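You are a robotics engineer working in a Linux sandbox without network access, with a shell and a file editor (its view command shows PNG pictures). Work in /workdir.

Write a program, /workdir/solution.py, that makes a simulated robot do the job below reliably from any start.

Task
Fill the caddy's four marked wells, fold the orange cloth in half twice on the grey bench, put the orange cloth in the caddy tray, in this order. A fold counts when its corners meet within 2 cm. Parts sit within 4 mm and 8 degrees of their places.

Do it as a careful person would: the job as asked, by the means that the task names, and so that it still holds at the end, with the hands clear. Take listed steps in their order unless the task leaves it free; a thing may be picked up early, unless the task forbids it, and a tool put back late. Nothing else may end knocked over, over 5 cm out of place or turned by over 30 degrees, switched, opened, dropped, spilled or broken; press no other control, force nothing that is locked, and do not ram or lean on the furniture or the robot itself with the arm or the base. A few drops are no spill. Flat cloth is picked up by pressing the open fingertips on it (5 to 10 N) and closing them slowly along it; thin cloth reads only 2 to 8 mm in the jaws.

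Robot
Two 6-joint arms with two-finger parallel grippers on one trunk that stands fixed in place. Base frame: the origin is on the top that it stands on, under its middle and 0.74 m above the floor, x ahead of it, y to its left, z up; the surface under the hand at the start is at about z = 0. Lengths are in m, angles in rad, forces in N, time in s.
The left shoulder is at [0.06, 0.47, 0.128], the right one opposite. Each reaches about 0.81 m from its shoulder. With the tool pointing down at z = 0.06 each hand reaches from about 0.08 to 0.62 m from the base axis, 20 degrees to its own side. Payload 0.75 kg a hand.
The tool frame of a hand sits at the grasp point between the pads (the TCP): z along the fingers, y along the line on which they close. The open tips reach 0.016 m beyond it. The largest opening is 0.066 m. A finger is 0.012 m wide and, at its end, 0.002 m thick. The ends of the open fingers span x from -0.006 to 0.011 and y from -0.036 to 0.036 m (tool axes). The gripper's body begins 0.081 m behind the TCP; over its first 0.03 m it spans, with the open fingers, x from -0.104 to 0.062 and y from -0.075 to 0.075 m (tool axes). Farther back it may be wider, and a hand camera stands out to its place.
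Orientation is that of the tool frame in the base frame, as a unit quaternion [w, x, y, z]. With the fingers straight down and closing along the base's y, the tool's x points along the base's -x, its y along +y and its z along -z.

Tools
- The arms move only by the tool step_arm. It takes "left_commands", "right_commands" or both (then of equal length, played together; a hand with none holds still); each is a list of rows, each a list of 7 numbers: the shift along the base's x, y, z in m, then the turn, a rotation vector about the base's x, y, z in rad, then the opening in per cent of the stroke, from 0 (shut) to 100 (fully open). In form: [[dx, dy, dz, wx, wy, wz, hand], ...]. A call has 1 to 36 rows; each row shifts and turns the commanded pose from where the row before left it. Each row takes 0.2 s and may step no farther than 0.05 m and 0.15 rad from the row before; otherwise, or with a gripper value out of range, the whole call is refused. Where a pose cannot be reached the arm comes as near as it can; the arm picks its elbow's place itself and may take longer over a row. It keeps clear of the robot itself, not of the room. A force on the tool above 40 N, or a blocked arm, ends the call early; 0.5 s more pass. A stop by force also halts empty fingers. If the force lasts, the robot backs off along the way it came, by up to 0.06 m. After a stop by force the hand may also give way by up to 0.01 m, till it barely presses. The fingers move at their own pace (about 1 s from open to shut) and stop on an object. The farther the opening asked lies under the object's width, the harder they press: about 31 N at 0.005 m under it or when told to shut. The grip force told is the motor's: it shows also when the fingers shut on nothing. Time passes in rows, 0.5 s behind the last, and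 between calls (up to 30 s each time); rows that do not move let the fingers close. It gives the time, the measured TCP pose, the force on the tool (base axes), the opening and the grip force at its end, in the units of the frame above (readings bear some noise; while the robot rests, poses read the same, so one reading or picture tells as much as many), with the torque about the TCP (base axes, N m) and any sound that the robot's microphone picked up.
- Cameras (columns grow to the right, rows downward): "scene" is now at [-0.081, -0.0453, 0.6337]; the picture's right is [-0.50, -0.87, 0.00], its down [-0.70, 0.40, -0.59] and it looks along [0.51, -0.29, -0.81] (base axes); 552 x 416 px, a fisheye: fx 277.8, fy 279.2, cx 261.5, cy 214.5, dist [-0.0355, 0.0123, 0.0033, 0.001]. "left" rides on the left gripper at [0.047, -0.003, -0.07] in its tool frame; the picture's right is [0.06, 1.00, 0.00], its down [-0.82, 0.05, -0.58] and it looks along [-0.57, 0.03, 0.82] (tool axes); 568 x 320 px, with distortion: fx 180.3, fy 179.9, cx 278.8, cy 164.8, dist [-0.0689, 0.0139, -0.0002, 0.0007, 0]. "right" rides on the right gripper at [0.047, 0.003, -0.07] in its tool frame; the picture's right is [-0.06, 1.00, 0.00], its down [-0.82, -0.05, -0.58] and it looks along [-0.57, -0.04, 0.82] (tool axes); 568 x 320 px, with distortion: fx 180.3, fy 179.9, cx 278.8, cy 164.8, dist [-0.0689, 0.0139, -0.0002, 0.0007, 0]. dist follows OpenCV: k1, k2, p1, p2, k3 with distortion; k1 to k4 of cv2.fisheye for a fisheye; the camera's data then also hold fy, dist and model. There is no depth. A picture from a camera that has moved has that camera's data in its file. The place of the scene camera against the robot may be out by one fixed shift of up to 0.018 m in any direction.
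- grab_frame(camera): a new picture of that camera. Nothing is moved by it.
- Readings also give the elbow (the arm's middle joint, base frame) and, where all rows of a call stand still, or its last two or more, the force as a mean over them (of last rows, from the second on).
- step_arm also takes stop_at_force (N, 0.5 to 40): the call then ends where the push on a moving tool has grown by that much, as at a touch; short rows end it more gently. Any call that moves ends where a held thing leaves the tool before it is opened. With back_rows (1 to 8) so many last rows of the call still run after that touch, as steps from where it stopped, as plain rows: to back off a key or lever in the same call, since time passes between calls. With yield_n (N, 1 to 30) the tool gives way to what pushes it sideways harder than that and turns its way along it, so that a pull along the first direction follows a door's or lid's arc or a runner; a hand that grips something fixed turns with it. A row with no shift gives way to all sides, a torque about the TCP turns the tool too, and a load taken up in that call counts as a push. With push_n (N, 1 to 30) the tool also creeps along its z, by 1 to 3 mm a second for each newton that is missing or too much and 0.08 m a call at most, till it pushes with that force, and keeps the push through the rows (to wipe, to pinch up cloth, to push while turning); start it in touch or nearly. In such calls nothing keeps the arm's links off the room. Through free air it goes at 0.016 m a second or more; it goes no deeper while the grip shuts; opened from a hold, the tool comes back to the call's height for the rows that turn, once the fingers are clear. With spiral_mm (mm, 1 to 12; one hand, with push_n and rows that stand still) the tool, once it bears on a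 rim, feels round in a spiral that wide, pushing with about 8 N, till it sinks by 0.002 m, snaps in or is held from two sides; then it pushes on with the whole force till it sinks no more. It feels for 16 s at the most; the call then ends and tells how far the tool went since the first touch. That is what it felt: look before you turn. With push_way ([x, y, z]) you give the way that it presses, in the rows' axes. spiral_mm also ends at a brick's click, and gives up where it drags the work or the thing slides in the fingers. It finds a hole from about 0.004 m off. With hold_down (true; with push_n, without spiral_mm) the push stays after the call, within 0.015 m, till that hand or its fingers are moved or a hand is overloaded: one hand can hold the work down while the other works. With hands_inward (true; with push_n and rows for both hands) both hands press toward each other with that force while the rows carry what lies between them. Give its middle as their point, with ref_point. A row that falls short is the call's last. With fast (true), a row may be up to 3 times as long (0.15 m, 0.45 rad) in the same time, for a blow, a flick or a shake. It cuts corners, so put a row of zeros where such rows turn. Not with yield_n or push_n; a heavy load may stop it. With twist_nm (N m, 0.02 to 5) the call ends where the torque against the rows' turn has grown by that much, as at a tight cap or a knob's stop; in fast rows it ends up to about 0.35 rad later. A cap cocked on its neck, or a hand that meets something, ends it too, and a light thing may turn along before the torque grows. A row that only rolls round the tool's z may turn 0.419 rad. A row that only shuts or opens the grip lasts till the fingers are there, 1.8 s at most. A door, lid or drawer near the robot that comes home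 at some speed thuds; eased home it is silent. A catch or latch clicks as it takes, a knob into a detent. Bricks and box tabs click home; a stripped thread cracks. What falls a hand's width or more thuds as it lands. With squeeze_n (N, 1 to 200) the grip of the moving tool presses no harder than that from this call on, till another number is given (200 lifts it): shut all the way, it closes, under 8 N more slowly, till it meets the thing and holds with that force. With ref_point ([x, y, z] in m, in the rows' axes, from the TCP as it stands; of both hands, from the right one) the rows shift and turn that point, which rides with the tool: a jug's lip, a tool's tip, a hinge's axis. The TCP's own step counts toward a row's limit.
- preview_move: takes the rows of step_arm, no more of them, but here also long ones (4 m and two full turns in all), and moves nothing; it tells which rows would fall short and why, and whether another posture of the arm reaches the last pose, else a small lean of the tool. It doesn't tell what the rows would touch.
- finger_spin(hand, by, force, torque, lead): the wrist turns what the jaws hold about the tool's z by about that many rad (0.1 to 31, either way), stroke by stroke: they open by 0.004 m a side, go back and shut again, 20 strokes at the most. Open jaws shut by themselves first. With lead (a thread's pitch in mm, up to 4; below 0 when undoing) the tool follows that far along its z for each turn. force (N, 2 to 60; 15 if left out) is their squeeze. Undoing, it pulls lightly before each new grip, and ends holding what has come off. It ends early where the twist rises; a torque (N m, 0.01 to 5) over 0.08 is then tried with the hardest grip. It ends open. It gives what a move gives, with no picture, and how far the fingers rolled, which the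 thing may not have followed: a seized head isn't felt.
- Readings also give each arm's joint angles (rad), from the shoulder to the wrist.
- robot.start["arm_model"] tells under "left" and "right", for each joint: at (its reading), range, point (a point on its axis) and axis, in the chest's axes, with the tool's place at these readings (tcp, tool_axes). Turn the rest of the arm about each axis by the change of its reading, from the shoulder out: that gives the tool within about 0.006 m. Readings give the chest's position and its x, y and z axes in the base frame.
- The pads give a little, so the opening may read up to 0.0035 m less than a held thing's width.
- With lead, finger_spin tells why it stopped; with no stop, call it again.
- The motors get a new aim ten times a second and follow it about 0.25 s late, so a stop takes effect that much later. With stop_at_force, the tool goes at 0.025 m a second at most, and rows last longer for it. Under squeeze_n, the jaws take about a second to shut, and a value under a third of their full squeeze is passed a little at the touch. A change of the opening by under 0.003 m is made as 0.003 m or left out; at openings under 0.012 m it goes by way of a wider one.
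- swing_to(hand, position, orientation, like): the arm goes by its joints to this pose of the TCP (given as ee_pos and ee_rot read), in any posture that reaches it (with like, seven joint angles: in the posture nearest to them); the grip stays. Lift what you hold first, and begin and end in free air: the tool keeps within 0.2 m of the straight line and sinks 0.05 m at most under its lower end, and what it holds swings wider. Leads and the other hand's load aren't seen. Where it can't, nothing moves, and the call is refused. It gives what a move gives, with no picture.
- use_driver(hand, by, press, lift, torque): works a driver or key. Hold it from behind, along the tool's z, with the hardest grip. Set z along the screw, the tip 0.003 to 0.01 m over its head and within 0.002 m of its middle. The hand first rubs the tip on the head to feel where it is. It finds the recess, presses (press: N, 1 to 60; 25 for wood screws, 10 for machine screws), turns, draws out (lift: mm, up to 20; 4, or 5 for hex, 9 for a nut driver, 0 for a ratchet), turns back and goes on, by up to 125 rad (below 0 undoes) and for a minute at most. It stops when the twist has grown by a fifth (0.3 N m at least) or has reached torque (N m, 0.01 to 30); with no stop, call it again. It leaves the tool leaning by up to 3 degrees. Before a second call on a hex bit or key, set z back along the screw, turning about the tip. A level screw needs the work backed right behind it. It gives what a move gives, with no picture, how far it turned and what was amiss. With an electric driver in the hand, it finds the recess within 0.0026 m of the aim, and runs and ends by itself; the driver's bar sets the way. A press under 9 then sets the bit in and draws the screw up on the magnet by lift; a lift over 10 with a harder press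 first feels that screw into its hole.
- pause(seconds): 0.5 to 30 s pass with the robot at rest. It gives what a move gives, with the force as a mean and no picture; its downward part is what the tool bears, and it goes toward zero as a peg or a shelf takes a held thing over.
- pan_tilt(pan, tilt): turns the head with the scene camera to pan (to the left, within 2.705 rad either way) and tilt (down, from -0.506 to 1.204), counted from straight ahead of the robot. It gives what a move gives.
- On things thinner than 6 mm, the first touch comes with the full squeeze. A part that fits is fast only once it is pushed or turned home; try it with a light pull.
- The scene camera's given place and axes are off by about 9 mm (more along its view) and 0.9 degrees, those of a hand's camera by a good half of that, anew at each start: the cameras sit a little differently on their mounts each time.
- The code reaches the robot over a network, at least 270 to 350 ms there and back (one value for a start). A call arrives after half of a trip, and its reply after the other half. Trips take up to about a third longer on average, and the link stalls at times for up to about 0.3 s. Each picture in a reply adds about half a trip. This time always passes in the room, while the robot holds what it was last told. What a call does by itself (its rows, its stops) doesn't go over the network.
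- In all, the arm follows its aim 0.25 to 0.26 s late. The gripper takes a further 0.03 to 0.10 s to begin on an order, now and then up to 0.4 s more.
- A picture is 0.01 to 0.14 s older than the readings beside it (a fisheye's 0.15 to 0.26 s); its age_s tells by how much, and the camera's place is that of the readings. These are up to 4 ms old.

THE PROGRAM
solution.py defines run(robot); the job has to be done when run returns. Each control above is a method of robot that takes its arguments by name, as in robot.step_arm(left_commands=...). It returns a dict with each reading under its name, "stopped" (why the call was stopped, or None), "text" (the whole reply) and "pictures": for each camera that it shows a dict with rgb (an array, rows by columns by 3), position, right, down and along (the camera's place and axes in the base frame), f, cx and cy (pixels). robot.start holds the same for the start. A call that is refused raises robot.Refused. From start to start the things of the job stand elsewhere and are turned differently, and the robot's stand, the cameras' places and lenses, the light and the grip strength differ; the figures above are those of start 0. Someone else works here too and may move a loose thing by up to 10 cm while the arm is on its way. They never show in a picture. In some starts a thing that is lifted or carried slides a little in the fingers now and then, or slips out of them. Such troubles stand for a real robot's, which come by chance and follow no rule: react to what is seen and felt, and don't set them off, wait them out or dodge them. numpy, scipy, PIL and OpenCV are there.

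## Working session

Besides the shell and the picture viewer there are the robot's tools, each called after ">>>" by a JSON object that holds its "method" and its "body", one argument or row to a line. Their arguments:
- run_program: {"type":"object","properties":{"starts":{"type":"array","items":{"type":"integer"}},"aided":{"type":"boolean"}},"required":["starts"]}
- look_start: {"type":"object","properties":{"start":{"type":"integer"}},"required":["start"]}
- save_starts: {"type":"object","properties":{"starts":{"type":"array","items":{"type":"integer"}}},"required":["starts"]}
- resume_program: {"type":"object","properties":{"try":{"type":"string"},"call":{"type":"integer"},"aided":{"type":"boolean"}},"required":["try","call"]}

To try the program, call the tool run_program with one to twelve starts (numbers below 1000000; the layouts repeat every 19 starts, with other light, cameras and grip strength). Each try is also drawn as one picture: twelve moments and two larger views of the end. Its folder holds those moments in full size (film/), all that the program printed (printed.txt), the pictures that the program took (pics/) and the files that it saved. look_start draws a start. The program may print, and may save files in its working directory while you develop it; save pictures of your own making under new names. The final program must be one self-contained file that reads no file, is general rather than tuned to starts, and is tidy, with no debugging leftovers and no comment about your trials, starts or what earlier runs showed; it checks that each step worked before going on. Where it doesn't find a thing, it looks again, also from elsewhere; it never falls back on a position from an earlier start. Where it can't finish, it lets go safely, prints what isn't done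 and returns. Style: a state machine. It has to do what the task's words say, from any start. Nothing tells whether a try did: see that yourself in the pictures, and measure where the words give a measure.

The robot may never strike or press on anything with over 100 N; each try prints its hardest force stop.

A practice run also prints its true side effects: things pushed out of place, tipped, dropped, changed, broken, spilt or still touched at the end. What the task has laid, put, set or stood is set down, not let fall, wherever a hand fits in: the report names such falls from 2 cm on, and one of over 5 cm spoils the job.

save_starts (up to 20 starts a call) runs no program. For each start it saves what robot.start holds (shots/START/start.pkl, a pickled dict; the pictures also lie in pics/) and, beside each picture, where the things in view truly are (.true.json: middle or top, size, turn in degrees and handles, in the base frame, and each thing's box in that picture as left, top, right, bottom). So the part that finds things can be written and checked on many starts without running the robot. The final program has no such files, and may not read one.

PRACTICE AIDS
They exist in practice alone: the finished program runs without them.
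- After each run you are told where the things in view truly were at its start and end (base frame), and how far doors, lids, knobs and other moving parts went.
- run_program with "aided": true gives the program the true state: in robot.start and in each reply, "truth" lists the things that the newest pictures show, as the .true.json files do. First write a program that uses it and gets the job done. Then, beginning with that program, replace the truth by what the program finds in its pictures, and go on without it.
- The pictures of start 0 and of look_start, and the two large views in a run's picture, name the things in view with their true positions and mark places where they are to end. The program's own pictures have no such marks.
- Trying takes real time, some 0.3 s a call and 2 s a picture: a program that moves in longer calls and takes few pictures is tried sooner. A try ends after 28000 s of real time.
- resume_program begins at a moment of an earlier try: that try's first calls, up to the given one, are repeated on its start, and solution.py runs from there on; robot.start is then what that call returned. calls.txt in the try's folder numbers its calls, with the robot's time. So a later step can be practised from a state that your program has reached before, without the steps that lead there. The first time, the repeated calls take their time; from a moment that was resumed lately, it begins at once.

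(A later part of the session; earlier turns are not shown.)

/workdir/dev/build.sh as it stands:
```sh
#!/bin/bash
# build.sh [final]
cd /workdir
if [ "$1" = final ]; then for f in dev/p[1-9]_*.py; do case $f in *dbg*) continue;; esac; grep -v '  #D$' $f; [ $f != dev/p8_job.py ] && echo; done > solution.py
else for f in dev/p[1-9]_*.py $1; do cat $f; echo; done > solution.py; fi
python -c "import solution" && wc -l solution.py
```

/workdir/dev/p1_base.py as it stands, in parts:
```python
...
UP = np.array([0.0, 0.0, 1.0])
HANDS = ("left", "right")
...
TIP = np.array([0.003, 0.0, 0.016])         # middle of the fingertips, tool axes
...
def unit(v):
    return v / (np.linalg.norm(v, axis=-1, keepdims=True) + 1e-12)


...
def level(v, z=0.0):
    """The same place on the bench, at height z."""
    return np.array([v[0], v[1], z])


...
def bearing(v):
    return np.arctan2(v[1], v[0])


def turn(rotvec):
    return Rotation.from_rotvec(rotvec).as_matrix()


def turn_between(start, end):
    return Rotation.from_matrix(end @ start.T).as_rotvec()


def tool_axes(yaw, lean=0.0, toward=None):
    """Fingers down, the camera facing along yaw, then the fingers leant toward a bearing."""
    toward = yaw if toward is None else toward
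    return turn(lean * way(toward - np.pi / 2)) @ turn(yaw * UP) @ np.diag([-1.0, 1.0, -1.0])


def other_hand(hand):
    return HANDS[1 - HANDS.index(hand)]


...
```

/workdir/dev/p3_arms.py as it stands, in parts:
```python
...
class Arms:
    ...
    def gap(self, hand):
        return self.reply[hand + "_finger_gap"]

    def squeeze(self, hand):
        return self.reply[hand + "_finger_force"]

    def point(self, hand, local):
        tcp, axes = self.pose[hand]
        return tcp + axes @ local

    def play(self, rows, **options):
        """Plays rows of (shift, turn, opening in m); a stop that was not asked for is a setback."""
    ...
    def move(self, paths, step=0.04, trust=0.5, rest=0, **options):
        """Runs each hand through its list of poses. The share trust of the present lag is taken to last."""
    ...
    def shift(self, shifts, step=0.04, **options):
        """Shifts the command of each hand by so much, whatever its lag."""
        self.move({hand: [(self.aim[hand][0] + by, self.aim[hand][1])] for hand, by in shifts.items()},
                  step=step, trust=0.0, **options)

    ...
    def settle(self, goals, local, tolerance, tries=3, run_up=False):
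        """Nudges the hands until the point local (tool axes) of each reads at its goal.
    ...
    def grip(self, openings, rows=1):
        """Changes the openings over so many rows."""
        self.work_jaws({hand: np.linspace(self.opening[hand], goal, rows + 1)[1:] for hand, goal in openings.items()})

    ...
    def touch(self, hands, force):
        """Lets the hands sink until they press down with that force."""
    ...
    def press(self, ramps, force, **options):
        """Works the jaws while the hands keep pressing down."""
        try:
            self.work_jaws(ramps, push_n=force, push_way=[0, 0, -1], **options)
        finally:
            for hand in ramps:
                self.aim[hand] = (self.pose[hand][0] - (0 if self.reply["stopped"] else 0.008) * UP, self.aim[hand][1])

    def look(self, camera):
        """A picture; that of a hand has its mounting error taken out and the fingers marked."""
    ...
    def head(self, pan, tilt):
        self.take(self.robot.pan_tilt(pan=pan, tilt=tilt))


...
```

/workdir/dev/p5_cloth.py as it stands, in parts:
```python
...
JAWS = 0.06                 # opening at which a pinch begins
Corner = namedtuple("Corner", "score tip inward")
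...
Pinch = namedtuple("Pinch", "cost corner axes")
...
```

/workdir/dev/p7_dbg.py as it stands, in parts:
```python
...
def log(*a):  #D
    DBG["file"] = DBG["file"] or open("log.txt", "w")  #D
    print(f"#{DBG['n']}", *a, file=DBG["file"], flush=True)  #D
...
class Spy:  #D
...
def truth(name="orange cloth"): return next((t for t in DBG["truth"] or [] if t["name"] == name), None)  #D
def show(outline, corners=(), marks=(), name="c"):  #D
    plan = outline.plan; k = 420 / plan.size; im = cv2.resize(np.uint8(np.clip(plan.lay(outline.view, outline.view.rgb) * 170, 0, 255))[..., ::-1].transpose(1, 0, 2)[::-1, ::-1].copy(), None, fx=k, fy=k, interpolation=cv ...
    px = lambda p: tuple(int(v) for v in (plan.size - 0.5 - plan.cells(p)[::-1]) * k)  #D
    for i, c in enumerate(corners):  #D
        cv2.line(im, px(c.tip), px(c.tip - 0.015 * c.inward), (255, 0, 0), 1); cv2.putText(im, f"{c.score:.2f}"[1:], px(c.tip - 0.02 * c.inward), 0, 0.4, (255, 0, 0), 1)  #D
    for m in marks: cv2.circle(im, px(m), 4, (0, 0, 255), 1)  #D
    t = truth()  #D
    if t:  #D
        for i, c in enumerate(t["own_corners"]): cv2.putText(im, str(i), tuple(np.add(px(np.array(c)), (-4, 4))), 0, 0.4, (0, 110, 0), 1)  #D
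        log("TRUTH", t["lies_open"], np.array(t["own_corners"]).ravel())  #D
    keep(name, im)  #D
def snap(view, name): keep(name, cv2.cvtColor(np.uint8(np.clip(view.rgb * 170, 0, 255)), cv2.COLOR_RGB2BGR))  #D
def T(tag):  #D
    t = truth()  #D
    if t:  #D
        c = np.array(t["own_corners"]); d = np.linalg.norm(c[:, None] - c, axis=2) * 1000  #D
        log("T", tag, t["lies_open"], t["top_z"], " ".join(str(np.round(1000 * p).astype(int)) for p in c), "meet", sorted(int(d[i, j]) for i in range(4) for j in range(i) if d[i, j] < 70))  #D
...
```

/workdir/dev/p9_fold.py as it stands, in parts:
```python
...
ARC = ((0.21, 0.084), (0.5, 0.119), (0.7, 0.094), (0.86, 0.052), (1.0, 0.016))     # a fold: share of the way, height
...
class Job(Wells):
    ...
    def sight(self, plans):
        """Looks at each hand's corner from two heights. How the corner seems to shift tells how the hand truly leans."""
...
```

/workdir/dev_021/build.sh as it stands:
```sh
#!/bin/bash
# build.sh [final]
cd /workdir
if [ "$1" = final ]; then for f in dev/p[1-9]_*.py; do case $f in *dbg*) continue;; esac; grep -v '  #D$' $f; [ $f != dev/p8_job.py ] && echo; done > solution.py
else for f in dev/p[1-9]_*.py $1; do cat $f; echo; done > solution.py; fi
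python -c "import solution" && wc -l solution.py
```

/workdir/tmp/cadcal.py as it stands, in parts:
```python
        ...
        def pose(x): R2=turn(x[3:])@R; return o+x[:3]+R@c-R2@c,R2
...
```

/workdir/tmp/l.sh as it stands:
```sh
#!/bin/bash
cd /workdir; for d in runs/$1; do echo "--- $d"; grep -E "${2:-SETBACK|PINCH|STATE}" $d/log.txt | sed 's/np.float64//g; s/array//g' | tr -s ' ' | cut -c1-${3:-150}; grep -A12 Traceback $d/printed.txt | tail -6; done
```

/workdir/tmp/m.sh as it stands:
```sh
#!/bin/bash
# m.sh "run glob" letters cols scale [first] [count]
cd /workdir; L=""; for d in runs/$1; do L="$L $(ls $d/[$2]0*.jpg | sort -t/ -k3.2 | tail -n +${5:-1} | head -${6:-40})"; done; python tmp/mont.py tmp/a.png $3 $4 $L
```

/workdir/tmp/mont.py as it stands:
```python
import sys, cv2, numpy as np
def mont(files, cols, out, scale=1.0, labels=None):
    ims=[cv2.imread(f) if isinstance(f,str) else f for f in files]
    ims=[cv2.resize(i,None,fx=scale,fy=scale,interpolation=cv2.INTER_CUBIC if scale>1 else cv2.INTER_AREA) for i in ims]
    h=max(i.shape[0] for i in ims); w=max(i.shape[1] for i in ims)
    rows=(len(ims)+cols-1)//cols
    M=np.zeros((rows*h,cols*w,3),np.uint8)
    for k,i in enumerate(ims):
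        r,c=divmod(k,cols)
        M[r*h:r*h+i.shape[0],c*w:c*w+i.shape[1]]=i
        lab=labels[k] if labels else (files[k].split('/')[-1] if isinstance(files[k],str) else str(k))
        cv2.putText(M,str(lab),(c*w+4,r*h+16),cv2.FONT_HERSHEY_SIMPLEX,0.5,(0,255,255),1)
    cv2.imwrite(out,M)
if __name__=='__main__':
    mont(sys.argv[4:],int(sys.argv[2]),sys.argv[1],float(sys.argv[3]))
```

View /workdir/tmp/a.png

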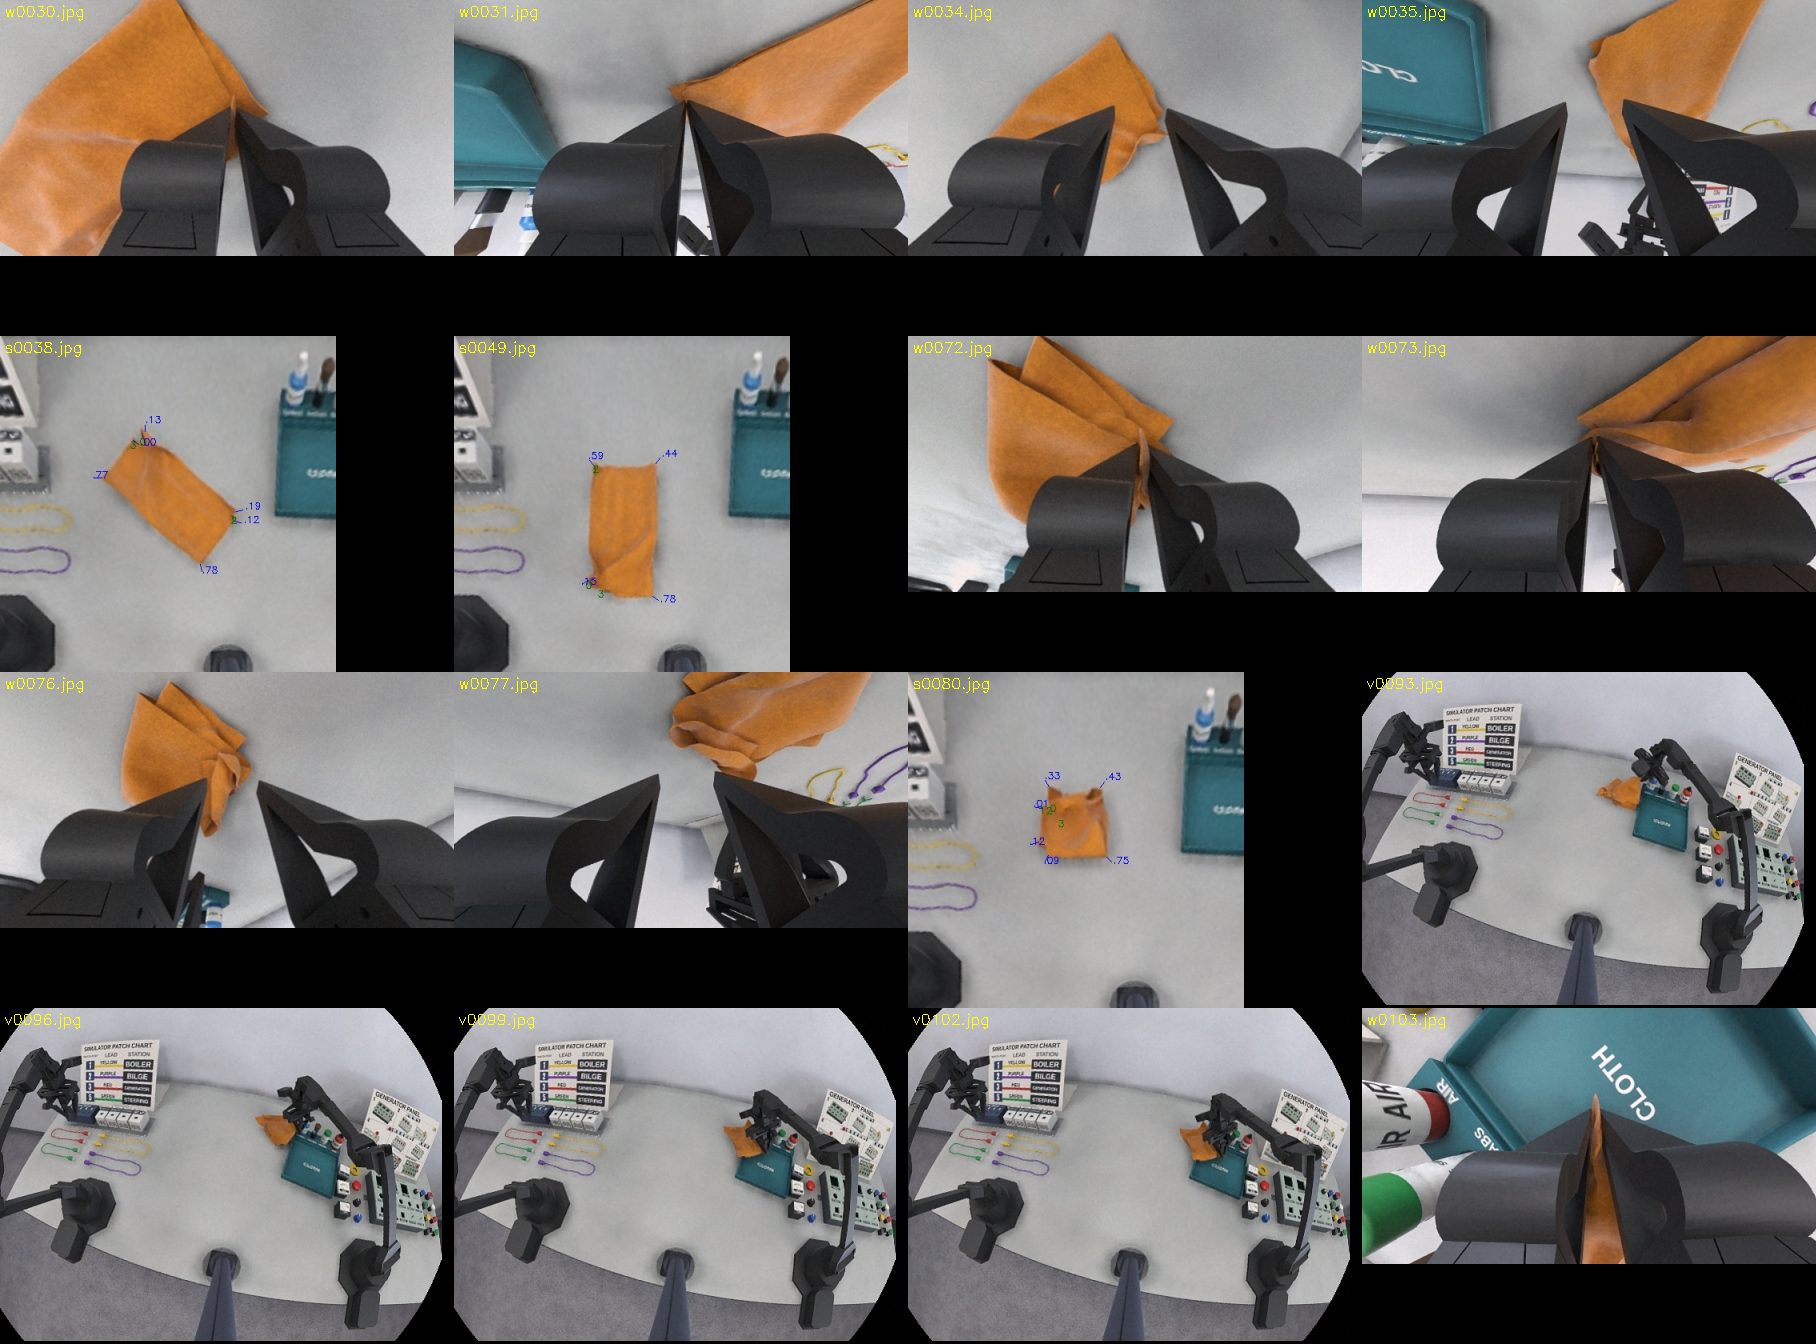

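```bash
cd /workdir; for s in 0 1 2 5 9 11 12 16 18; do echo "-- $s"; grep -E " T (LAID|survey|pinched)|  hands" runs/021_start$s/log.txt | grep -B2 "T survey" | grep -A2 "LAID" | sed 's/array//g' | cut -c1-170; done; echo; for s in 0 1 2 4 5 9 10 11 12 16 18; do echo "-- $s"; grep -E " T (survey)" runs/021_start$s/log.txt | sed 's/\[ */[/g' | awk '{printf "%s(%s %s %s %s) ", $4,$8,$11,$14,$17}'; echo; done
```

```text
-- 0
#221 T LAID 1 slow [250 218 277] 0.81 0.041 [ 286 -138    1] [257 139   1] [506 160  29] [ 503 -100   33]
#221   hands [([0.4991, 0.1532, 0.0343]), ([ 0.4983, -0.0924,  0.0359])] [(0.0015, 30.9), (0.0019, 5.2)]
#226 T survey 0.87 0.029 [ 286 -138    1] [256 138   1] [504 169   9] [ 490 -103    8]
-- 1
#203 T LAID 1 slow [264 225 273] 0.86 0.033 [490  -6  33] [265 -54   1] [231 219   6] [496 227  32]
#203   hands [([0.4984, 0.2273, 0.0346]), ([ 0.4988, -0.0171,  0.0339])] [(0.001, 2.2), (0.0034, 3.3)]
#208 T survey 0.93 0.017 [519   4  10] [265 -54   1] [231 219   7] [509 229   3]
-- 2
#208 T LAID 1 slow [233 257 275] 0.84 0.033 [507 -11  22] [250   2   1] [271 277   7] [504 244  22]
#208   hands [([0.4984, 0.2371, 0.0347]), ([ 0.4982, -0.0063,  0.0319])] [(0.002, 4.4), (0.0016, 33.1)]
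#213 T survey 0.95 0.029 [520 -17   4] [249   3   1] [271 277   7] [508 231  29]
--
#236 T LAID 1 slow [216 212 248] 0.83 0.034 [282 -56   6] [494   4  30] [493 231  34] [277 192   1]
#236   hands [([0.5   , 0.2377, 0.0341]), ([ 0.4991, -0.0072,  0.0341])] [(0.0016, 4.9), (0.0024, 5.0)]
#241 T survey 0.94 0.015 [281 -55   7] [534 -14   6] [513 244   1] [277 192   1]
-- 5
#211 T LAID 1 slow [216 221 277] 0.79 0.034 [498 245  34] [513  -6  17] [293 -28   4] [282 249   3]
#211   hands [([0.4975, 0.2432, 0.0343]), ([ 0.4989, -0.0023,  0.0339])] [(0.0026, 5.4), (0.0026, 13.3)]
#216 T survey 0.83 0.033 [491 249  33] [498 -18   5] [290 -27   4] [283 249   2]
--
#240 T LAID 1 slow [242 249 274] 0.83 0.034 [261 266   6] [265  -8   2] [514  -5  20] [503 244  20]
#240   hands [([0.5001, 0.2411, 0.0346]), ([ 0.4997, -0.0018,  0.0345])] [(0.0012, 33.4), (0.002, 33.3)]
#245 T survey 0.91 0.021 [260 266   6] [266  -8   2] [524  -3   1] [522 243  21]
-- 9
#238 T LAID 1 slow [249 232 275] 0.85 0.039 [512  10  29] [280  -8   1] [257 267   6] [506 273  22]
#238   hands [([0.5001, 0.2669, 0.0327]), ([0.5001, 0.0239, 0.0367])] [(0.0015, 25.6), (0.0022, 26.4)]
#243 T survey 0.95 0.018 [541   5  13] [279  -8   1] [259 267   6] [511 273  17]
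--
#267 T LAID 1 slow [256 207 272] 0.87 0.033 [291 -44   1] [499  18  33] [501 268  27] [245 228   1]
#267   hands [([0.499 , 0.2665, 0.0336]), ([0.4986, 0.0203, 0.033 ])] [(0.001, 26.1), (0.0022, 5.1)]
#272 T survey 0.93 0.033 [292 -44   1] [491  16  33] [509 275   1] [245 228   1]
--
#295 T LAID 1 slow [202 229 273] 0.71 0.036 [513  11  23] [284   0   5] [301 273   2] [503 272  16]
#295   hands [([0.4969, 0.2667, 0.0335]), ([0.4984, 0.0246, 0.0342])] [(0.0025, 4.0), (0.0027, 5.8)]
#300 T survey 0.83 0.031 [537  10  17] [284   0   5] [301 273   2] [513 278  22]
-- 11
#229 T LAID 1 slow [211 241 195] 0.7 0.033 [501  14  27] [260  26   1] [298 221   1] [508 264  30]
#229   hands [([0.4994, 0.2575, 0.0331]), ([0.499 , 0.011 , 0.0306])] [(0.0014, 30.2), (0.0016, 29.7)]
#234 T survey 0.81 0.024 [517  11   8] [260  26   1] [298 221   1] [504 274  16]
-- 12
#220 T LAID 1 swing [245 207 186] 0.78 0.03 [514  60   8] [307 100   3] [248 286   6] [493 320  20]
#220   hands [([0.5012, 0.3101, 0.036 ]), ([0.5002, 0.0674, 0.0219])] [(0.0016, 7.7), (0.0024, 11.2)]
#226 T survey 0.28 0.035 [555  50   4] [524  65   1] [477 274   6] [471 294  16]
-- 16
#213 T LAID 1 swing [245 207 234] 0.81 0.028 [520   6   6] [313  15   1] [260 249   6] [505 265  18]
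#213   hands [([0.4987, 0.2553, 0.0314]), ([0.5007, 0.0078, 0.0252])] [(0.0019, 20.7), (0.003, 2.4)]
#218 T survey 0.88 0.018 [508   2   3] [313  15   1] [260 249   6] [514 267  13]
-- 18

-- 0
0.26(9] 3] 10] 1]) 0.31(29] 2] 11] 1]) 0.73(3] 5] 1] 1]) 0.69(3] 4] 1] 1]) 0.64(3] 5] 1] 1]) 0.91(4] 15] 1] 1]) 0.87(1] 1] 9] 8]) 
-- 1
0.27(8] 1] 22] 1]) 0.39(1] 3] 44] 1]) 0.54(1] 1] 48] 1]) 0.51(1] 1] 17] 1]) 0.58(1] 1] 16] 1]) 0.93(10] 1] 7] 3]) 0.89(1] 1] 16] 3]) 
-- 2
0.29(12] 1] 25] 1]) 0.28(13] 2] 17] 1]) 0.55(1] 5] 20] 3]) 0.55(1] 5] 22] 1]) 0.95(4] 1] 7] 29]) 0.94(7] 6] 1] 1]) 0.8(20] 6] 6] 1]) 
-- 4
0.3(37] 1] 22] 1]) 0.37(24] 1] 19] 1]) 0.61(10] 1] 30] 1]) 0.64(10] 1] 25] 6]) 0.65(10] 1] 27] 2]) 0.65(9] 1] 8] 23]) 0.67(3] 3] 11] 28]) 0.7(5] 3] 15] 1]) 
-- 5
0.28(25] 1] 18] 1]) 0.67(1] 9] 4] 1]) 0.91(2] 7] 4] 1]) 0.83(33] 5] 4] 2]) 0.91(6] 2] 1] 21]) 0.93(12] 7] 12] 21]) 0.97(10] 4] 8] 21]) 
-- 9
0.24(6] 1] 6] 1]) 0.27(1] 1] 1] 1]) 0.71(1] 6] 8] 2]) 0.58(1] 3] 9] 2]) 0.75(1] 4] 8] 2]) 0.95(13] 1] 6] 17]) 0.93(1] 33] 1] 1]) 0.83(17] 5] 2] 22]) 
-- 10
0.36(5] 1] 3] 1]) 0.39(4] 1] 1] 1]) 0.96(1] 1] 1] 1]) 
-- 11
0.24(15] 1] 1] 1]) 0.27(31] 1] 3] 1]) 0.61(1] 7] 12] 2]) 0.62(1] 1] 3] 1]) 0.81(8] 1] 1] 16]) 
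-- 12
0.24(13] 1] 11] 3]) 0.26(6] 1] 4] 3]) 0.57(1] 13] 13] 2]) 0.55(1] 13] 11] 2]) 0.28(4] 1] 6] 16]) 0.28(1] 1] 4] 6]) 0.59(3] 1] 11] 11]) 0.6(6] 1] 5] 10]) 
-- 16
0.29(22] 1] 12] 1]) 0.31(34] 1] 8] 8]) 0.56(1] 15] 13] 1]) 0.57(1] 15] 12] 1]) 0.56(1] 14] 12] 5]) 0.88(3] 1] 6] 13]) 0.93(18] 2] 4] 13]) 0.46(15] 1] 4] 1]) 
-- 18
0.29(21] 3] 10] 1]) 0.33(13] 9] 9] 1]) 0.33(13] 9] 9] 1]) 0.46(10] 1] 12] 1]) 0.8(1] 9] 9] 1]) 
```

```bash
cd /workdir; cat > dev/x_rel.py <<'E'
def own(): return np.array(truth()["own_corners"])
class X(Job):
    def trial(self):
        arms = self.arms; arms.head(0.25, 1.05); arms.look("scene")
        c = own(); mid = level(c.mean(0))
        i = min(range(4), key=lambda i: (c[i] + c[(i + 1) % 4])[0]); j = (i + 1) % 4
        near = dict(zip(HANDS, sorted((i, j), key=lambda k: -c[k][1]))); far = {h: (near[other_hand(h)] + 2) % 4 for h in HANDS}
        s = unit(level(c[near["left"]] - c[near["right"]])); f = np.cross(s, UP); F = bearing(f)
        sign = dict(left=1, right=-1); plans = {}
        for h in HANDS:
            yaw = F - sign[h] * (np.pi / 4 if V[h]["pinch"] == "diag" else np.pi / 2)
            plans[h] = Pinch(0, Corner(1, level(c[near[h]]), unit(f - sign[h] * s)), tool_axes(yaw, 0.15))
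        plans = self.sight(plans)
        spots, jaws = {}, {}
        for h in HANDS:
            v, tip = V[h], plans[h].corner.tip
            jaws[h] = JAWS if v["pinch"] == "diag" else v["jaws"]
            spots[h] = tip + (v["inset"] * plans[h].corner.inward if v["pinch"] == "diag" else (v["g"] - jaws[h] / 2) * f - sign[h] * 0.012 * s)
        goals = {h: spots[h] - plans[h].axes @ TIP + 0.007 * UP for h in HANDS}
        arms.opening.update(jaws)
        arms.move({h: [(goals[h], plans[h].axes)] for h in HANDS}, 0.01, 1.0)
        arms.settle(goals, np.zeros(3), np.array([0.003, 0.003, 0.006]))
        arms.touch(HANDS, 7)
        rows = {}
        for h in HANDS:
            ramp = np.r_[np.linspace(jaws[h], 0.012, 8), 0.0, 0.0]
            rows[h] = [np.r_[(V[h]["pinch"] != "diag") * f * (a - b) / 2, 0, 0, 0, b] for a, b in zip(ramp, ramp[1:])]
        arms.opening.update(left=0.0, right=0.0)
        try: arms.play(rows, push_n=7, push_way=[0, 0, -1])
        except Setback:
            try: arms.press({h: (0.0,) for h in HANDS}, 7)
            except Setback: pass
        for h in HANDS: arms.aim[h] = (arms.pose[h][0] - 0.008 * UP, arms.aim[h][1])
        T("closed"); start = {h: level(arms.point(h, TIP)) for h in HANDS}
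        arms.shift({h: 0.04 * UP + 0.01 * f for h in HANDS}, 0.015); T("lifted")
        for h in HANDS: log("PINCH", h, arms.gap(h), arms.squeeze(h)); snap(arms.look(h), "w")
        paths, ends = {}, {}
        for h in HANDS:
            v = V[h]; held = (start[h] - plans[h].corner.tip) * [1, 1, 0]
            ends[h] = level(c[far[h]] + plans[h].corner.tip - c[near[h]]) + (held @ s) * s - (held @ f - v["over"]) * f
            axes = turn(v["roll"] * s) @ tool_axes(F - sign[h] * np.radians(v["yaw"]), v.get("lean", 0.15))
            twist = turn_between(plans[h].axes, axes)
            st = [(start[h] + share * (ends[h] - start[h]) + max(height, v["z"]) * UP, turn(min(1, 1.4 * share) * twist) @ plans[h].axes) for share, height in ARC[:-1] + ((1.0, v["z"]),)]
            paths[h] = [(p - a @ TIP, a) for p, a in st]
        arms.move(paths, 0.02, 1.0)
        arms.settle({h: ends[h] + V[h]["z"] * UP for h in HANDS}, TIP, np.array([0.003, 0.003, 0.004]), 2)
        def rep(tag):
            d = own()
            log("R", tag, *[f"{h} {np.round(1000 * np.array([(d[near[h]] - d[far[h]]) @ f, sign[h] * (d[near[h]] - d[far[h]]) @ s, d[near[h]][2]])).astype(int)} low moved {np.round(1000 * (d[far[h]] - c[far[h]]) @ f)}" for h in HANDS], truth()["top_z"])
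        rep("down")
        for h in HANDS: snap(arms.look(h), "w")
        arms.grip({h: 0.03 for h in HANDS}, 3); rep("open")
        arms.shift({h: 0.03 * UP + 0.02 * f for h in HANDS}, 0.02); arms.shift({h: 0.05 * UP + 0.03 * f for h in HANDS}, 0.03); rep("FREE")
        for h in HANDS: snap(arms.look(h), "w")
def run(robot):
    X(Spy(robot)).trial()
E
cat > tmp/rel.sh <<'E'
#!/bin/bash
cd /workdir; (cat dev/${2:-x_rel.py}; echo "V = $1") > tmp/x_v.py; dev/build.sh tmp/x_v.py; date
E
chmod +x tmp/rel.sh; tmp/rel.sh "dict(left=dict(pinch='diag',inset=0.018,yaw=90,roll=0,z=0.016,over=0.0), right=dict(pinch='edge',jaws=0.04,g=0.022,yaw=90,roll=0,z=0.016,over=0.0))"
```

```text
1807 solution.py
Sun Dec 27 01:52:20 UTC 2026
```

>>> {"method": "resume_program", "body": {
  "try": "021_start5",
  "call": 276,
  "aided": true
}}

```text
start 5: the program ran to its end; ended at 629 s after 28 calls; force stops 0; side effects: none; picture: runs/024_start5/film.png
truly, at the start (base frame, m): teal caddy middle [0.449, -0.206, 0.014], turned -92.0 degrees; small spray bottle middle [0.387, -0.007, 0.05], turned 25.0 degrees; lens brush middle [0.494, -0.052, 0.048], turned 148.0 degrees; swab tube middle [0.448, 0.084, 0.04], turned 126.0 degrees; air duster can middle [0.182, -0.18, 0.05], turned -43.0 degrees; orange cloth middle [0.29, 0.153, 0.018], its own corners [[0.251, 0.25, 0.025], [0.272, 0.165, 0.001], [0.245, 0.1, 0.018], [0.325, 0.253, 0.001]], 28% lying open; grey bench top [0.341, -0.025, 0.0], turned -90.0 degrees; caddy tray top [0.422, -0.205, 0.004], turned -92.0 degrees; white panel meter middle [0.326, -0.36, 0.021], turned -90.0 degrees; black panel meter middle [0.246, -0.36, 0.021], turned -90.0 degrees; grey panel meter middle [0.406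, -0.36, 0.021], turned -90.0 degrees; black pointer knob middle [0.298, -0.438, 0.01], turned -90.0 degrees; red mushroom head middle [0.364, -0.438, 0.013], turned -90.0 degrees; blue pointer knob middle [0.237, -0.438, 0.01], turned -90.0 degrees; yellow patch lead middle [0.325, 0.434, 0.003]; purple patch lead middle [0.237, 0.434, 0.003]
truly, at the end (base frame, m): teal caddy middle [0.448, -0.206, 0.014], turned -93.0 degrees; small spray bottle middle [0.55, -0.136, 0.054], turned -8.0 degrees; lens brush middle [0.547, -0.185, 0.052], turned 167.0 degrees; swab tube middle [0.546, -0.233, 0.044], turned 102.0 degrees; air duster can middle [0.543, -0.283, 0.054], turned -56.0 degrees; orange cloth middle [0.351, 0.121, 0.004], its own corners [[0.471, 0.191, 0.035], [0.331, -0.021, 0.014], [0.321, -0.026, 0.005], [0.465, 0.193, 0.02]], 48% lying open; grey bench top [0.341, -0.025, 0.0], turned -90.0 degrees; caddy tray top [0.42, -0.205, 0.004], turned -93.0 degrees; yellow patch lead middle [0.325, 0.434, 0.003]; grey panel meter middle [0.406, -0.36, 0.021], turned -90.0 degrees; white panel meter middle [0.326, -0.36, 0.021], turned -90.0 degrees; black panel meter middle [0.246, -0.36, 0.021], turned -90.0 degrees; purple patch lead middle [0.237, 0.434, 0.003]; red mushroom head middle [0.364, -0.438, 0.013], turned -90.0 degrees; black pointer knob middle [0.298, -0.438, 0.01], turned -90.0 degrees; yellow stop collar middle [0.441, -0.443, 0.005], turned -90.0 degrees
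```

```bash
cd /workdir; tmp/l.sh '024_start5' "PINCH| T | R |STOP" 200; tmp/m.sh 024_start5 w 2 1.0
```

```text
--- runs/024_start5
#15 T closed 0.91 0.021 [258 348 15] [126 123 7] [321 -30 6] [461 195 21] meet []
#16 T lifted 0.86 0.05 [256 342 46] [139 109 21] [322 -29 7] [457 199 21] meet []
#16 PINCH left 0.0026 11.8
#17 PINCH right 0.0017 7.5
#21 R down left [-13 8 27] low moved 0.0 right [ -7 -15 17] low moved -9.0 0.03
#24 R open left [-17 -1 37] low moved 3.0 right [ 6 -10 14] low moved -9.0 0.037
#26 R FREE left [ 6 1 35] low moved 2.0 right [ 6 -10 14] low moved -9.0 0.035
```

View /workdir/tmp/a.png

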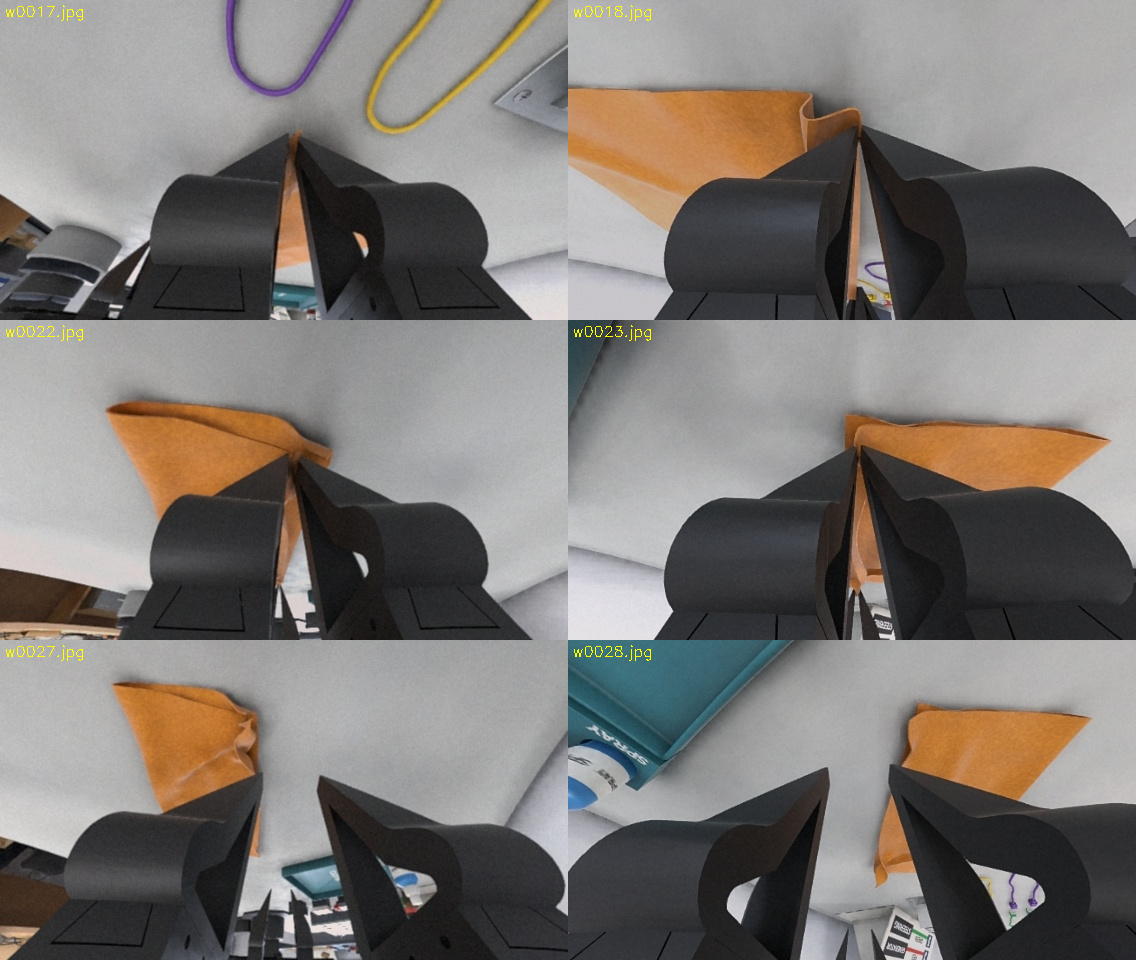

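```bash
cd /workdir; sed -i 's/- sign\[h\] \* 0.012 \* s)/- sign[h] * v.get("lat", 0.012) * s)/; s/T("closed"); start/T("closed"); [snap(arms.look(h), "w") for h in HANDS]; start/' dev/x_rel.py; tmp/rel.sh "dict(left=dict(pinch='edge',jaws=0.03,g=0.016,lat=0.008,yaw=90,roll=0,z=0.012,over=0.0), right=dict(pinch='edge',jaws=0.045,g=0.028,lat=0.008,yaw=90,roll=0.4,z=0.016,over=0.0))"
```

```text
1807 solution.py
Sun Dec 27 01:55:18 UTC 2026
```

>>> {"method": "resume_program", "body": {
  "try": "021_start5",
  "call": 276,
  "aided": true
}}

```text
start 5: the program ran to its end; ended at 630 s after 30 calls; force stops 0; side effects: net lead purple was pushed out of place; picture: runs/025_start5/film.png
truly, at the start (base frame, m): teal caddy middle [0.449, -0.206, 0.014], turned -92.0 degrees; small spray bottle middle [0.387, -0.007, 0.05], turned 25.0 degrees; lens brush middle [0.494, -0.052, 0.048], turned 148.0 degrees; swab tube middle [0.448, 0.084, 0.04], turned 126.0 degrees; air duster can middle [0.182, -0.18, 0.05], turned -43.0 degrees; orange cloth middle [0.29, 0.153, 0.018], its own corners [[0.251, 0.25, 0.025], [0.272, 0.165, 0.001], [0.245, 0.1, 0.018], [0.325, 0.253, 0.001]], 28% lying open; grey bench top [0.341, -0.025, 0.0], turned -90.0 degrees; caddy tray top [0.422, -0.205, 0.004], turned -92.0 degrees; white panel meter middle [0.326, -0.36, 0.021], turned -90.0 degrees; black panel meter middle [0.246, -0.36, 0.021], turned -90.0 degrees; grey panel meter middle [0.406, -0.36, 0.021], turned -90.0 degrees; black pointer knob middle [0.298, -0.438, 0.01], turned -90.0 degrees; red mushroom head middle [0.364, -0.438, 0.013], turned -90.0 degrees; blue pointer knob middle [0.237, -0.438, 0.01], turned -90.0 degrees; yellow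 patch lead middle [0.325, 0.434, 0.003]; purple patch lead middle [0.237, 0.434, 0.003]
truly, at the end (base frame, m): teal caddy middle [0.448, -0.206, 0.014], turned -93.0 degrees; small spray bottle middle [0.55, -0.136, 0.054], turned -8.0 degrees; lens brush middle [0.547, -0.185, 0.052], turned 167.0 degrees; swab tube middle [0.546, -0.233, 0.044], turned 102.0 degrees; air duster can middle [0.543, -0.283, 0.054], turned -56.0 degrees; orange cloth middle [0.353, 0.115, 0.003], its own corners [[0.449, 0.204, 0.023], [0.304, -0.016, 0.01], [0.337, -0.037, 0.007], [0.472, 0.188, 0.019]], 50% lying open; grey bench top [0.341, -0.025, 0.0], turned -90.0 degrees; caddy tray top [0.42, -0.205, 0.004], turned -93.0 degrees; purple patch lead middle [0.386, 0.272, 0.004]; purple network plug middle [0.327, 0.392, 0.007], turned 44.0 degrees; purple network plug middle [0.281, 0.367, 0.007], turned 40.0 degrees; yellow patch lead middle [0.326, 0.434, 0.003]; white panel meter middle [0.326, -0.36, 0.021], turned -90.0 degrees; grey panel meter middle [0.406, -0.36, 0.021], turned -90.0 degrees; black panel meter middle [0.246, -0.36, 0.021], turned -90.0 degrees; red mushroom head middle [0.364, -0.438, 0.013], turned -90.0 degrees
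```

```bash
cd /workdir; tmp/l.sh '025_start5' "PINCH| T | R |STOP|corner|grip" 200; tmp/m.sh 025_start5 w 4 0.8
```

```text
--- runs/025_start5
#10 corner left 0.9 0.91 [0.246 0.3494 0. ] off [-4. 0. 0.] vis -0.7 used -0.7 true (0, ([ 4, 0, 10]))
#11 corner right 0.74 0.75 [0.1056 0.1149 0. ] off [ 1. -3. 0.] vis 2.4 used 2.3 true (1, ([-1, 3, 4]))
#13 grip left 0.0296 0.0 [0.2443 0.3413 0.0178] [-1.6, 1.0, 12.4]
#13 grip right 0.0449 0.1 [0.1172 0.1224 0.0249] [0.7, 10.0, 11.5]
#14 grip left 0.0296 0.0 [0.2443 0.3413 0.0177] [-1.3, 0.7, 7.8]
#14 grip right 0.0447 0.1 [0.1172 0.1223 0.0249] [-1.0, -1.4, 9.6]
#15 T closed 0.94 0.021 [261 342 14] [125 111 2] [327 -29 6] [463 198 21] meet []
#18 T lifted 0.87 0.046 [265 336 46] [138 95 15] [327 -29 8] [463 198 21] meet []
#18 PINCH left 0.0029 33.3
#19 PINCH right 0.0026 9.1
#23 R down left [-19 9 22] low moved 1.0 right [-24 -3 7] low moved 2.0 0.022
#26 grip left 0.0299 0.1 [0.4429 0.1964 0.0244] [2.0, -1.1, 0.2]
#26 grip right 0.0293 0.1 [ 0.3208 -0.0133 0.031 ] [-4.2, -4.0, 6.0]
#26 R open left [-24 3 22] low moved 8.0 right [-37 1 11] low moved 5.0 0.022
#28 R FREE left [-28 1 23] low moved 10.0 right [-39 0 10] low moved 10.0 0.023
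```

View /workdir/tmp/a.png

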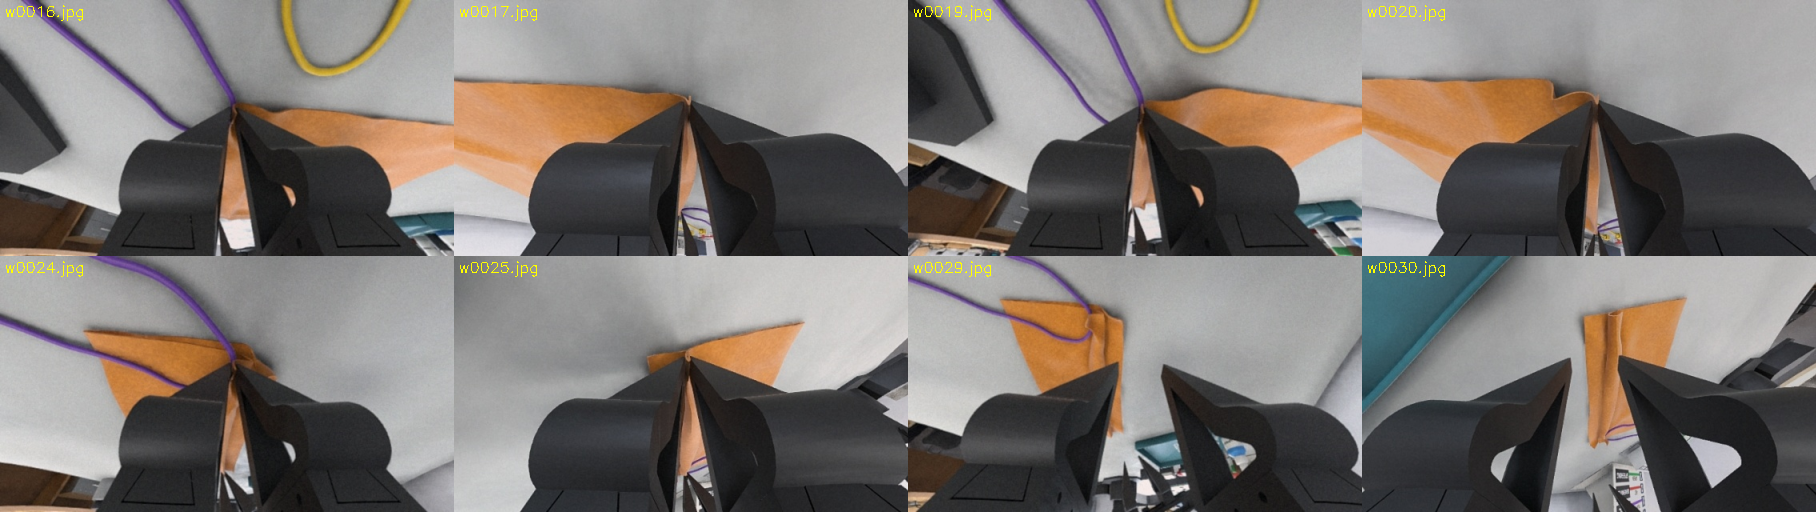

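```bash
cd /workdir; grep -h EDGEPINCH runs/021_start{0,18}/log.txt; cat > dev/x_cr.py <<'E'
def own(): return np.array(truth()["own_corners"])
class X(Job):
    def trial(self):
        arms = self.arms; arms.head(0.25, 1.05); arms.look("scene")
        c = own(); mid = level(c.mean(0))
        i = min(range(4), key=lambda i: (c[i] + c[(i + 1) % 4])[0]); j = (i + 1) % 4
        near = dict(zip(HANDS, sorted((i, j), key=lambda k: -c[k][1]))); far = {h: (near[other_hand(h)] + 2) % 4 for h in HANDS}
        s = unit(level(c[near["left"]] - c[near["right"]])); f = np.cross(s, UP); F = bearing(f)
        sign = dict(left=1, right=-1)
        plans = self.sight({h: Pinch(0, Corner(1, level(c[near[h]]), unit(f - sign[h] * s)), tool_axes(F - sign[h] * np.pi / 2, 0.15)) for h in HANDS})
        spots = {h: plans[h].corner.tip + level(c[far[h]] - c[near[h]]) / 2 - sign[h] * V["lat"] * s for h in HANDS}
        goals = {h: spots[h] - plans[h].axes @ TIP + 0.009 * UP for h in HANDS}
        arms.opening.update({h: V["jaws"] for h in HANDS})
        arms.move({h: [(goals[h] + 0.025 * UP, plans[h].axes), (goals[h], plans[h].axes)] for h in HANDS}, 0.02, 1.0)
        arms.settle(goals, np.zeros(3), np.array([0.002, 0.002, 0.006]))
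        arms.touch(HANDS, V["force"]); [snap(arms.look(h), "w") for h in HANDS]; c = own()
        for h in HANDS: log("R touch", h, np.round(1000 * (arms.point(h, TIP) - spots[h]) @ np.array([f, s, UP]).T))
        for ramp in ((*np.linspace(V["jaws"], 0.012, 8)[1:], 0.0), (0.0,), (0.0,)):
            try: arms.press({h: ramp for h in HANDS}, V["force"]); break
            except Setback: pass
        [snap(arms.look(h), "w") for h in HANDS]; d = own()
        for h in HANDS: log("R closed", h, "near in", round(1000 * (d - c)[near[h]] @ f), "far in", -round(1000 * (d - c)[far[h]] @ f), arms.gap(h), arms.squeeze(h), np.round(1000 * (arms.point(h, TIP) - spots[h]) @ np.array([f, s, UP]).T))
        def rep(tag):
            d = own(); m = (arms.point("left", TIP) + arms.point("right", TIP)) / 2
            log("R", tag, "tipz", round(1000 * m[2]), *[f"{h} near {np.round(1000 * np.array([(d[near[h]] - m) @ f, sign[h] * (d[near[h]] - m) @ s, d[near[h]][2]])).astype(int)} far {np.round(1000 * np.array([(d[far[h]] - m) @ f, sign[h] * (d[far[h]] - m) @ s, d[far[h]][2]])).astype(int)}" for h in HANDS], truth()["top_z"])
        def go(stations, step, **k):
            paths = {h: [] for h in HANDS}
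            for x, z, roll in stations:
                for h in HANDS:
                    axes = turn(-roll * s) @ turn(sign[h] * V["steer"] * UP) @ plans[h].axes
                    paths[h].append((spots[h] + x * f + z * UP - axes @ TIP, axes))
            arms.move(paths, step, **k)
        arms.shift({h: 0.04 * UP for h in HANDS}, 0.015); rep("lifted")
        go([(0.02, 0.1, 0), (0.08, 0.15, 0)], 0.02, trust=1.0, rest=3); rep("hang"); [snap(arms.look(h), "w") for h in HANDS]
        H = 0.137 - V["jaws"] / 2 + 0.003
        go([(0.08, H + 0.005, 0), (0.01, H - 0.012, 0)], 0.015, trust=1.0); rep("brush")
        go([(-0.04, 0.7 * H, 0.3 * V["roll"]), (-0.09, 0.035, V["roll"]), (-0.115, 0.012, V["roll"])], 0.015, trust=1.0); rep("down"); [snap(arms.look(h), "w") for h in HANDS]
        arms.grip({h: 0.025 for h in HANDS}, 3); rep("open")
        arms.shift({h: 0.025 * UP - 0.03 * f for h in HANDS}, 0.015); arms.shift({h: 0.06 * UP + 0.06 * f for h in HANDS}, 0.03); rep("FREE"); T("free")
        for h in HANDS: snap(arms.look(h), "w")
def run(robot):
    X(Spy(robot)).trial()
E
tmp/rel.sh "dict(lat=0.013,jaws=0.04,force=7,steer=0.0,roll=0.4)" x_cr.py
```

```text
#269 EDGEPINCH left 0 0.0031 5.8
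#294 EDGEPINCH right 0 0.0047 30.5
#243 EDGEPINCH left 0 0.0029 4.1
#268 EDGEPINCH right 0 0.0029 28.0
1793 solution.py
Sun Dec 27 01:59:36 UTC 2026
```

>>> {"method": "resume_program", "body": {
  "try": "021_start5",
  "call": 276,
  "aided": true
}}

```text
start 5: the program crashed; ended at 647 s after 30 calls; force stops 0; side effects: none; picture: runs/026_start5/film.png
truly, at the start (base frame, m): teal caddy middle [0.449, -0.206, 0.014], turned -92.0 degrees; small spray bottle middle [0.387, -0.007, 0.05], turned 25.0 degrees; lens brush middle [0.494, -0.052, 0.048], turned 148.0 degrees; swab tube middle [0.448, 0.084, 0.04], turned 126.0 degrees; air duster can middle [0.182, -0.18, 0.05], turned -43.0 degrees; orange cloth middle [0.29, 0.153, 0.018], its own corners [[0.251, 0.25, 0.025], [0.272, 0.165, 0.001], [0.245, 0.1, 0.018], [0.325, 0.253, 0.001]], 28% lying open; grey bench top [0.341, -0.025, 0.0], turned -90.0 degrees; caddy tray top [0.422, -0.205, 0.004], turned -92.0 degrees; white panel meter middle [0.326, -0.36, 0.021], turned -90.0 degrees; black panel meter middle [0.246, -0.36, 0.021], turned -90.0 degrees; grey panel meter middle [0.406, -0.36, 0.021], turned -90.0 degrees; black pointer knob middle [0.298, -0.438, 0.01], turned -90.0 degrees; red mushroom head middle [0.364, -0.438, 0.013], turned -90.0 degrees; blue pointer knob middle [0.237, -0.438, 0.01], turned -90.0 degrees; yellow patch lead middle [0.325, 0.434, 0.003]; purple patch lead middle [0.237, 0.434, 0.003]
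truly, at the end (base frame, m): teal caddy middle [0.448, -0.206, 0.014], turned -93.0 degrees; small spray bottle middle [0.55, -0.136, 0.054], turned -8.0 degrees; lens brush middle [0.547, -0.185, 0.052], turned 167.0 degrees; swab tube middle [0.546, -0.233, 0.044], turned 102.0 degrees; air duster can middle [0.543, -0.283, 0.054], turned -56.0 degrees; orange cloth middle [0.228, 0.202, 0.004], its own corners [[0.348, 0.301, 0.003], [0.201, 0.066, 0.001], [0.192, 0.044, 0.008], [0.355, 0.252, 0.02]], 53% lying open; grey bench top [0.341, -0.025, 0.0], turned -90.0 degrees; caddy tray top [0.42, -0.205, 0.004], turned -93.0 degrees; purple patch lead middle [0.237, 0.434, 0.003]; yellow patch lead middle [0.325, 0.434, 0.003]; purple network plug middle [0.217, 0.57, 0.007], turned 0.0 degrees; purple network plug middle [0.259, 0.57, 0.007], turned 0.0 degrees; yellow network plug middle [0.305, 0.57, 0.007], turned 0.0 degrees; yellow network plug middle [0.347, 0.57, 0.007], turned 0.0 degrees; green network plug middle [0.217, 0.651, 0.007], turned -180.0 degrees; green network plug middle [0.259, 0.651, 0.007], turned -180.0 degrees
Traceback (most recent call last):
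  File "solution.py", line 1791, in run
    X(Spy(robot)).trial()
    ~~~~~~~~~~~~~~~~~~~^^
  File "solution.py", line 1788, in trial
    arms.shift({h: 0.025 * UP - 0.03 * f for h in HANDS}, 0.015); arms.shift({h: 0.06 * UP + 0.06 * f for h in HANDS}, 0.03); rep("FREE"); T("free")
    ~~~~~~~~~~^^^^^^^^^^^^^^^^^^^^^^^^^^^^^^^^^^^^^^^^^^^^^^^^^^
  File "solution.py", line 642, in shift
    self.move({hand: [(self.aim[hand][0] + by, self.aim[hand][1])] for hand, by in shifts.items()},
    ~~~~~~~~~^^^^^^^^^^^^^^^^^^^^^^^^^^^^^^^^^^^^^^^^^^^^^^^^^^^^^^^^^^^^^^^^^^^^^^^^^^^^^^^^^^^^^^
  File "solution.py", line 633, in move
    self.play(rows, **options)
    ~~~~~~~~~^^^^^^^^^^^^^^^^^
  File "solution.py", line 614, in play
    raise Setback(self.reply["stopped"])
<run_path>.Setback: stopped in row 3 (right hand): the arm was blocked (forearm on the robot's body); the commanded pose is now the measured one
```

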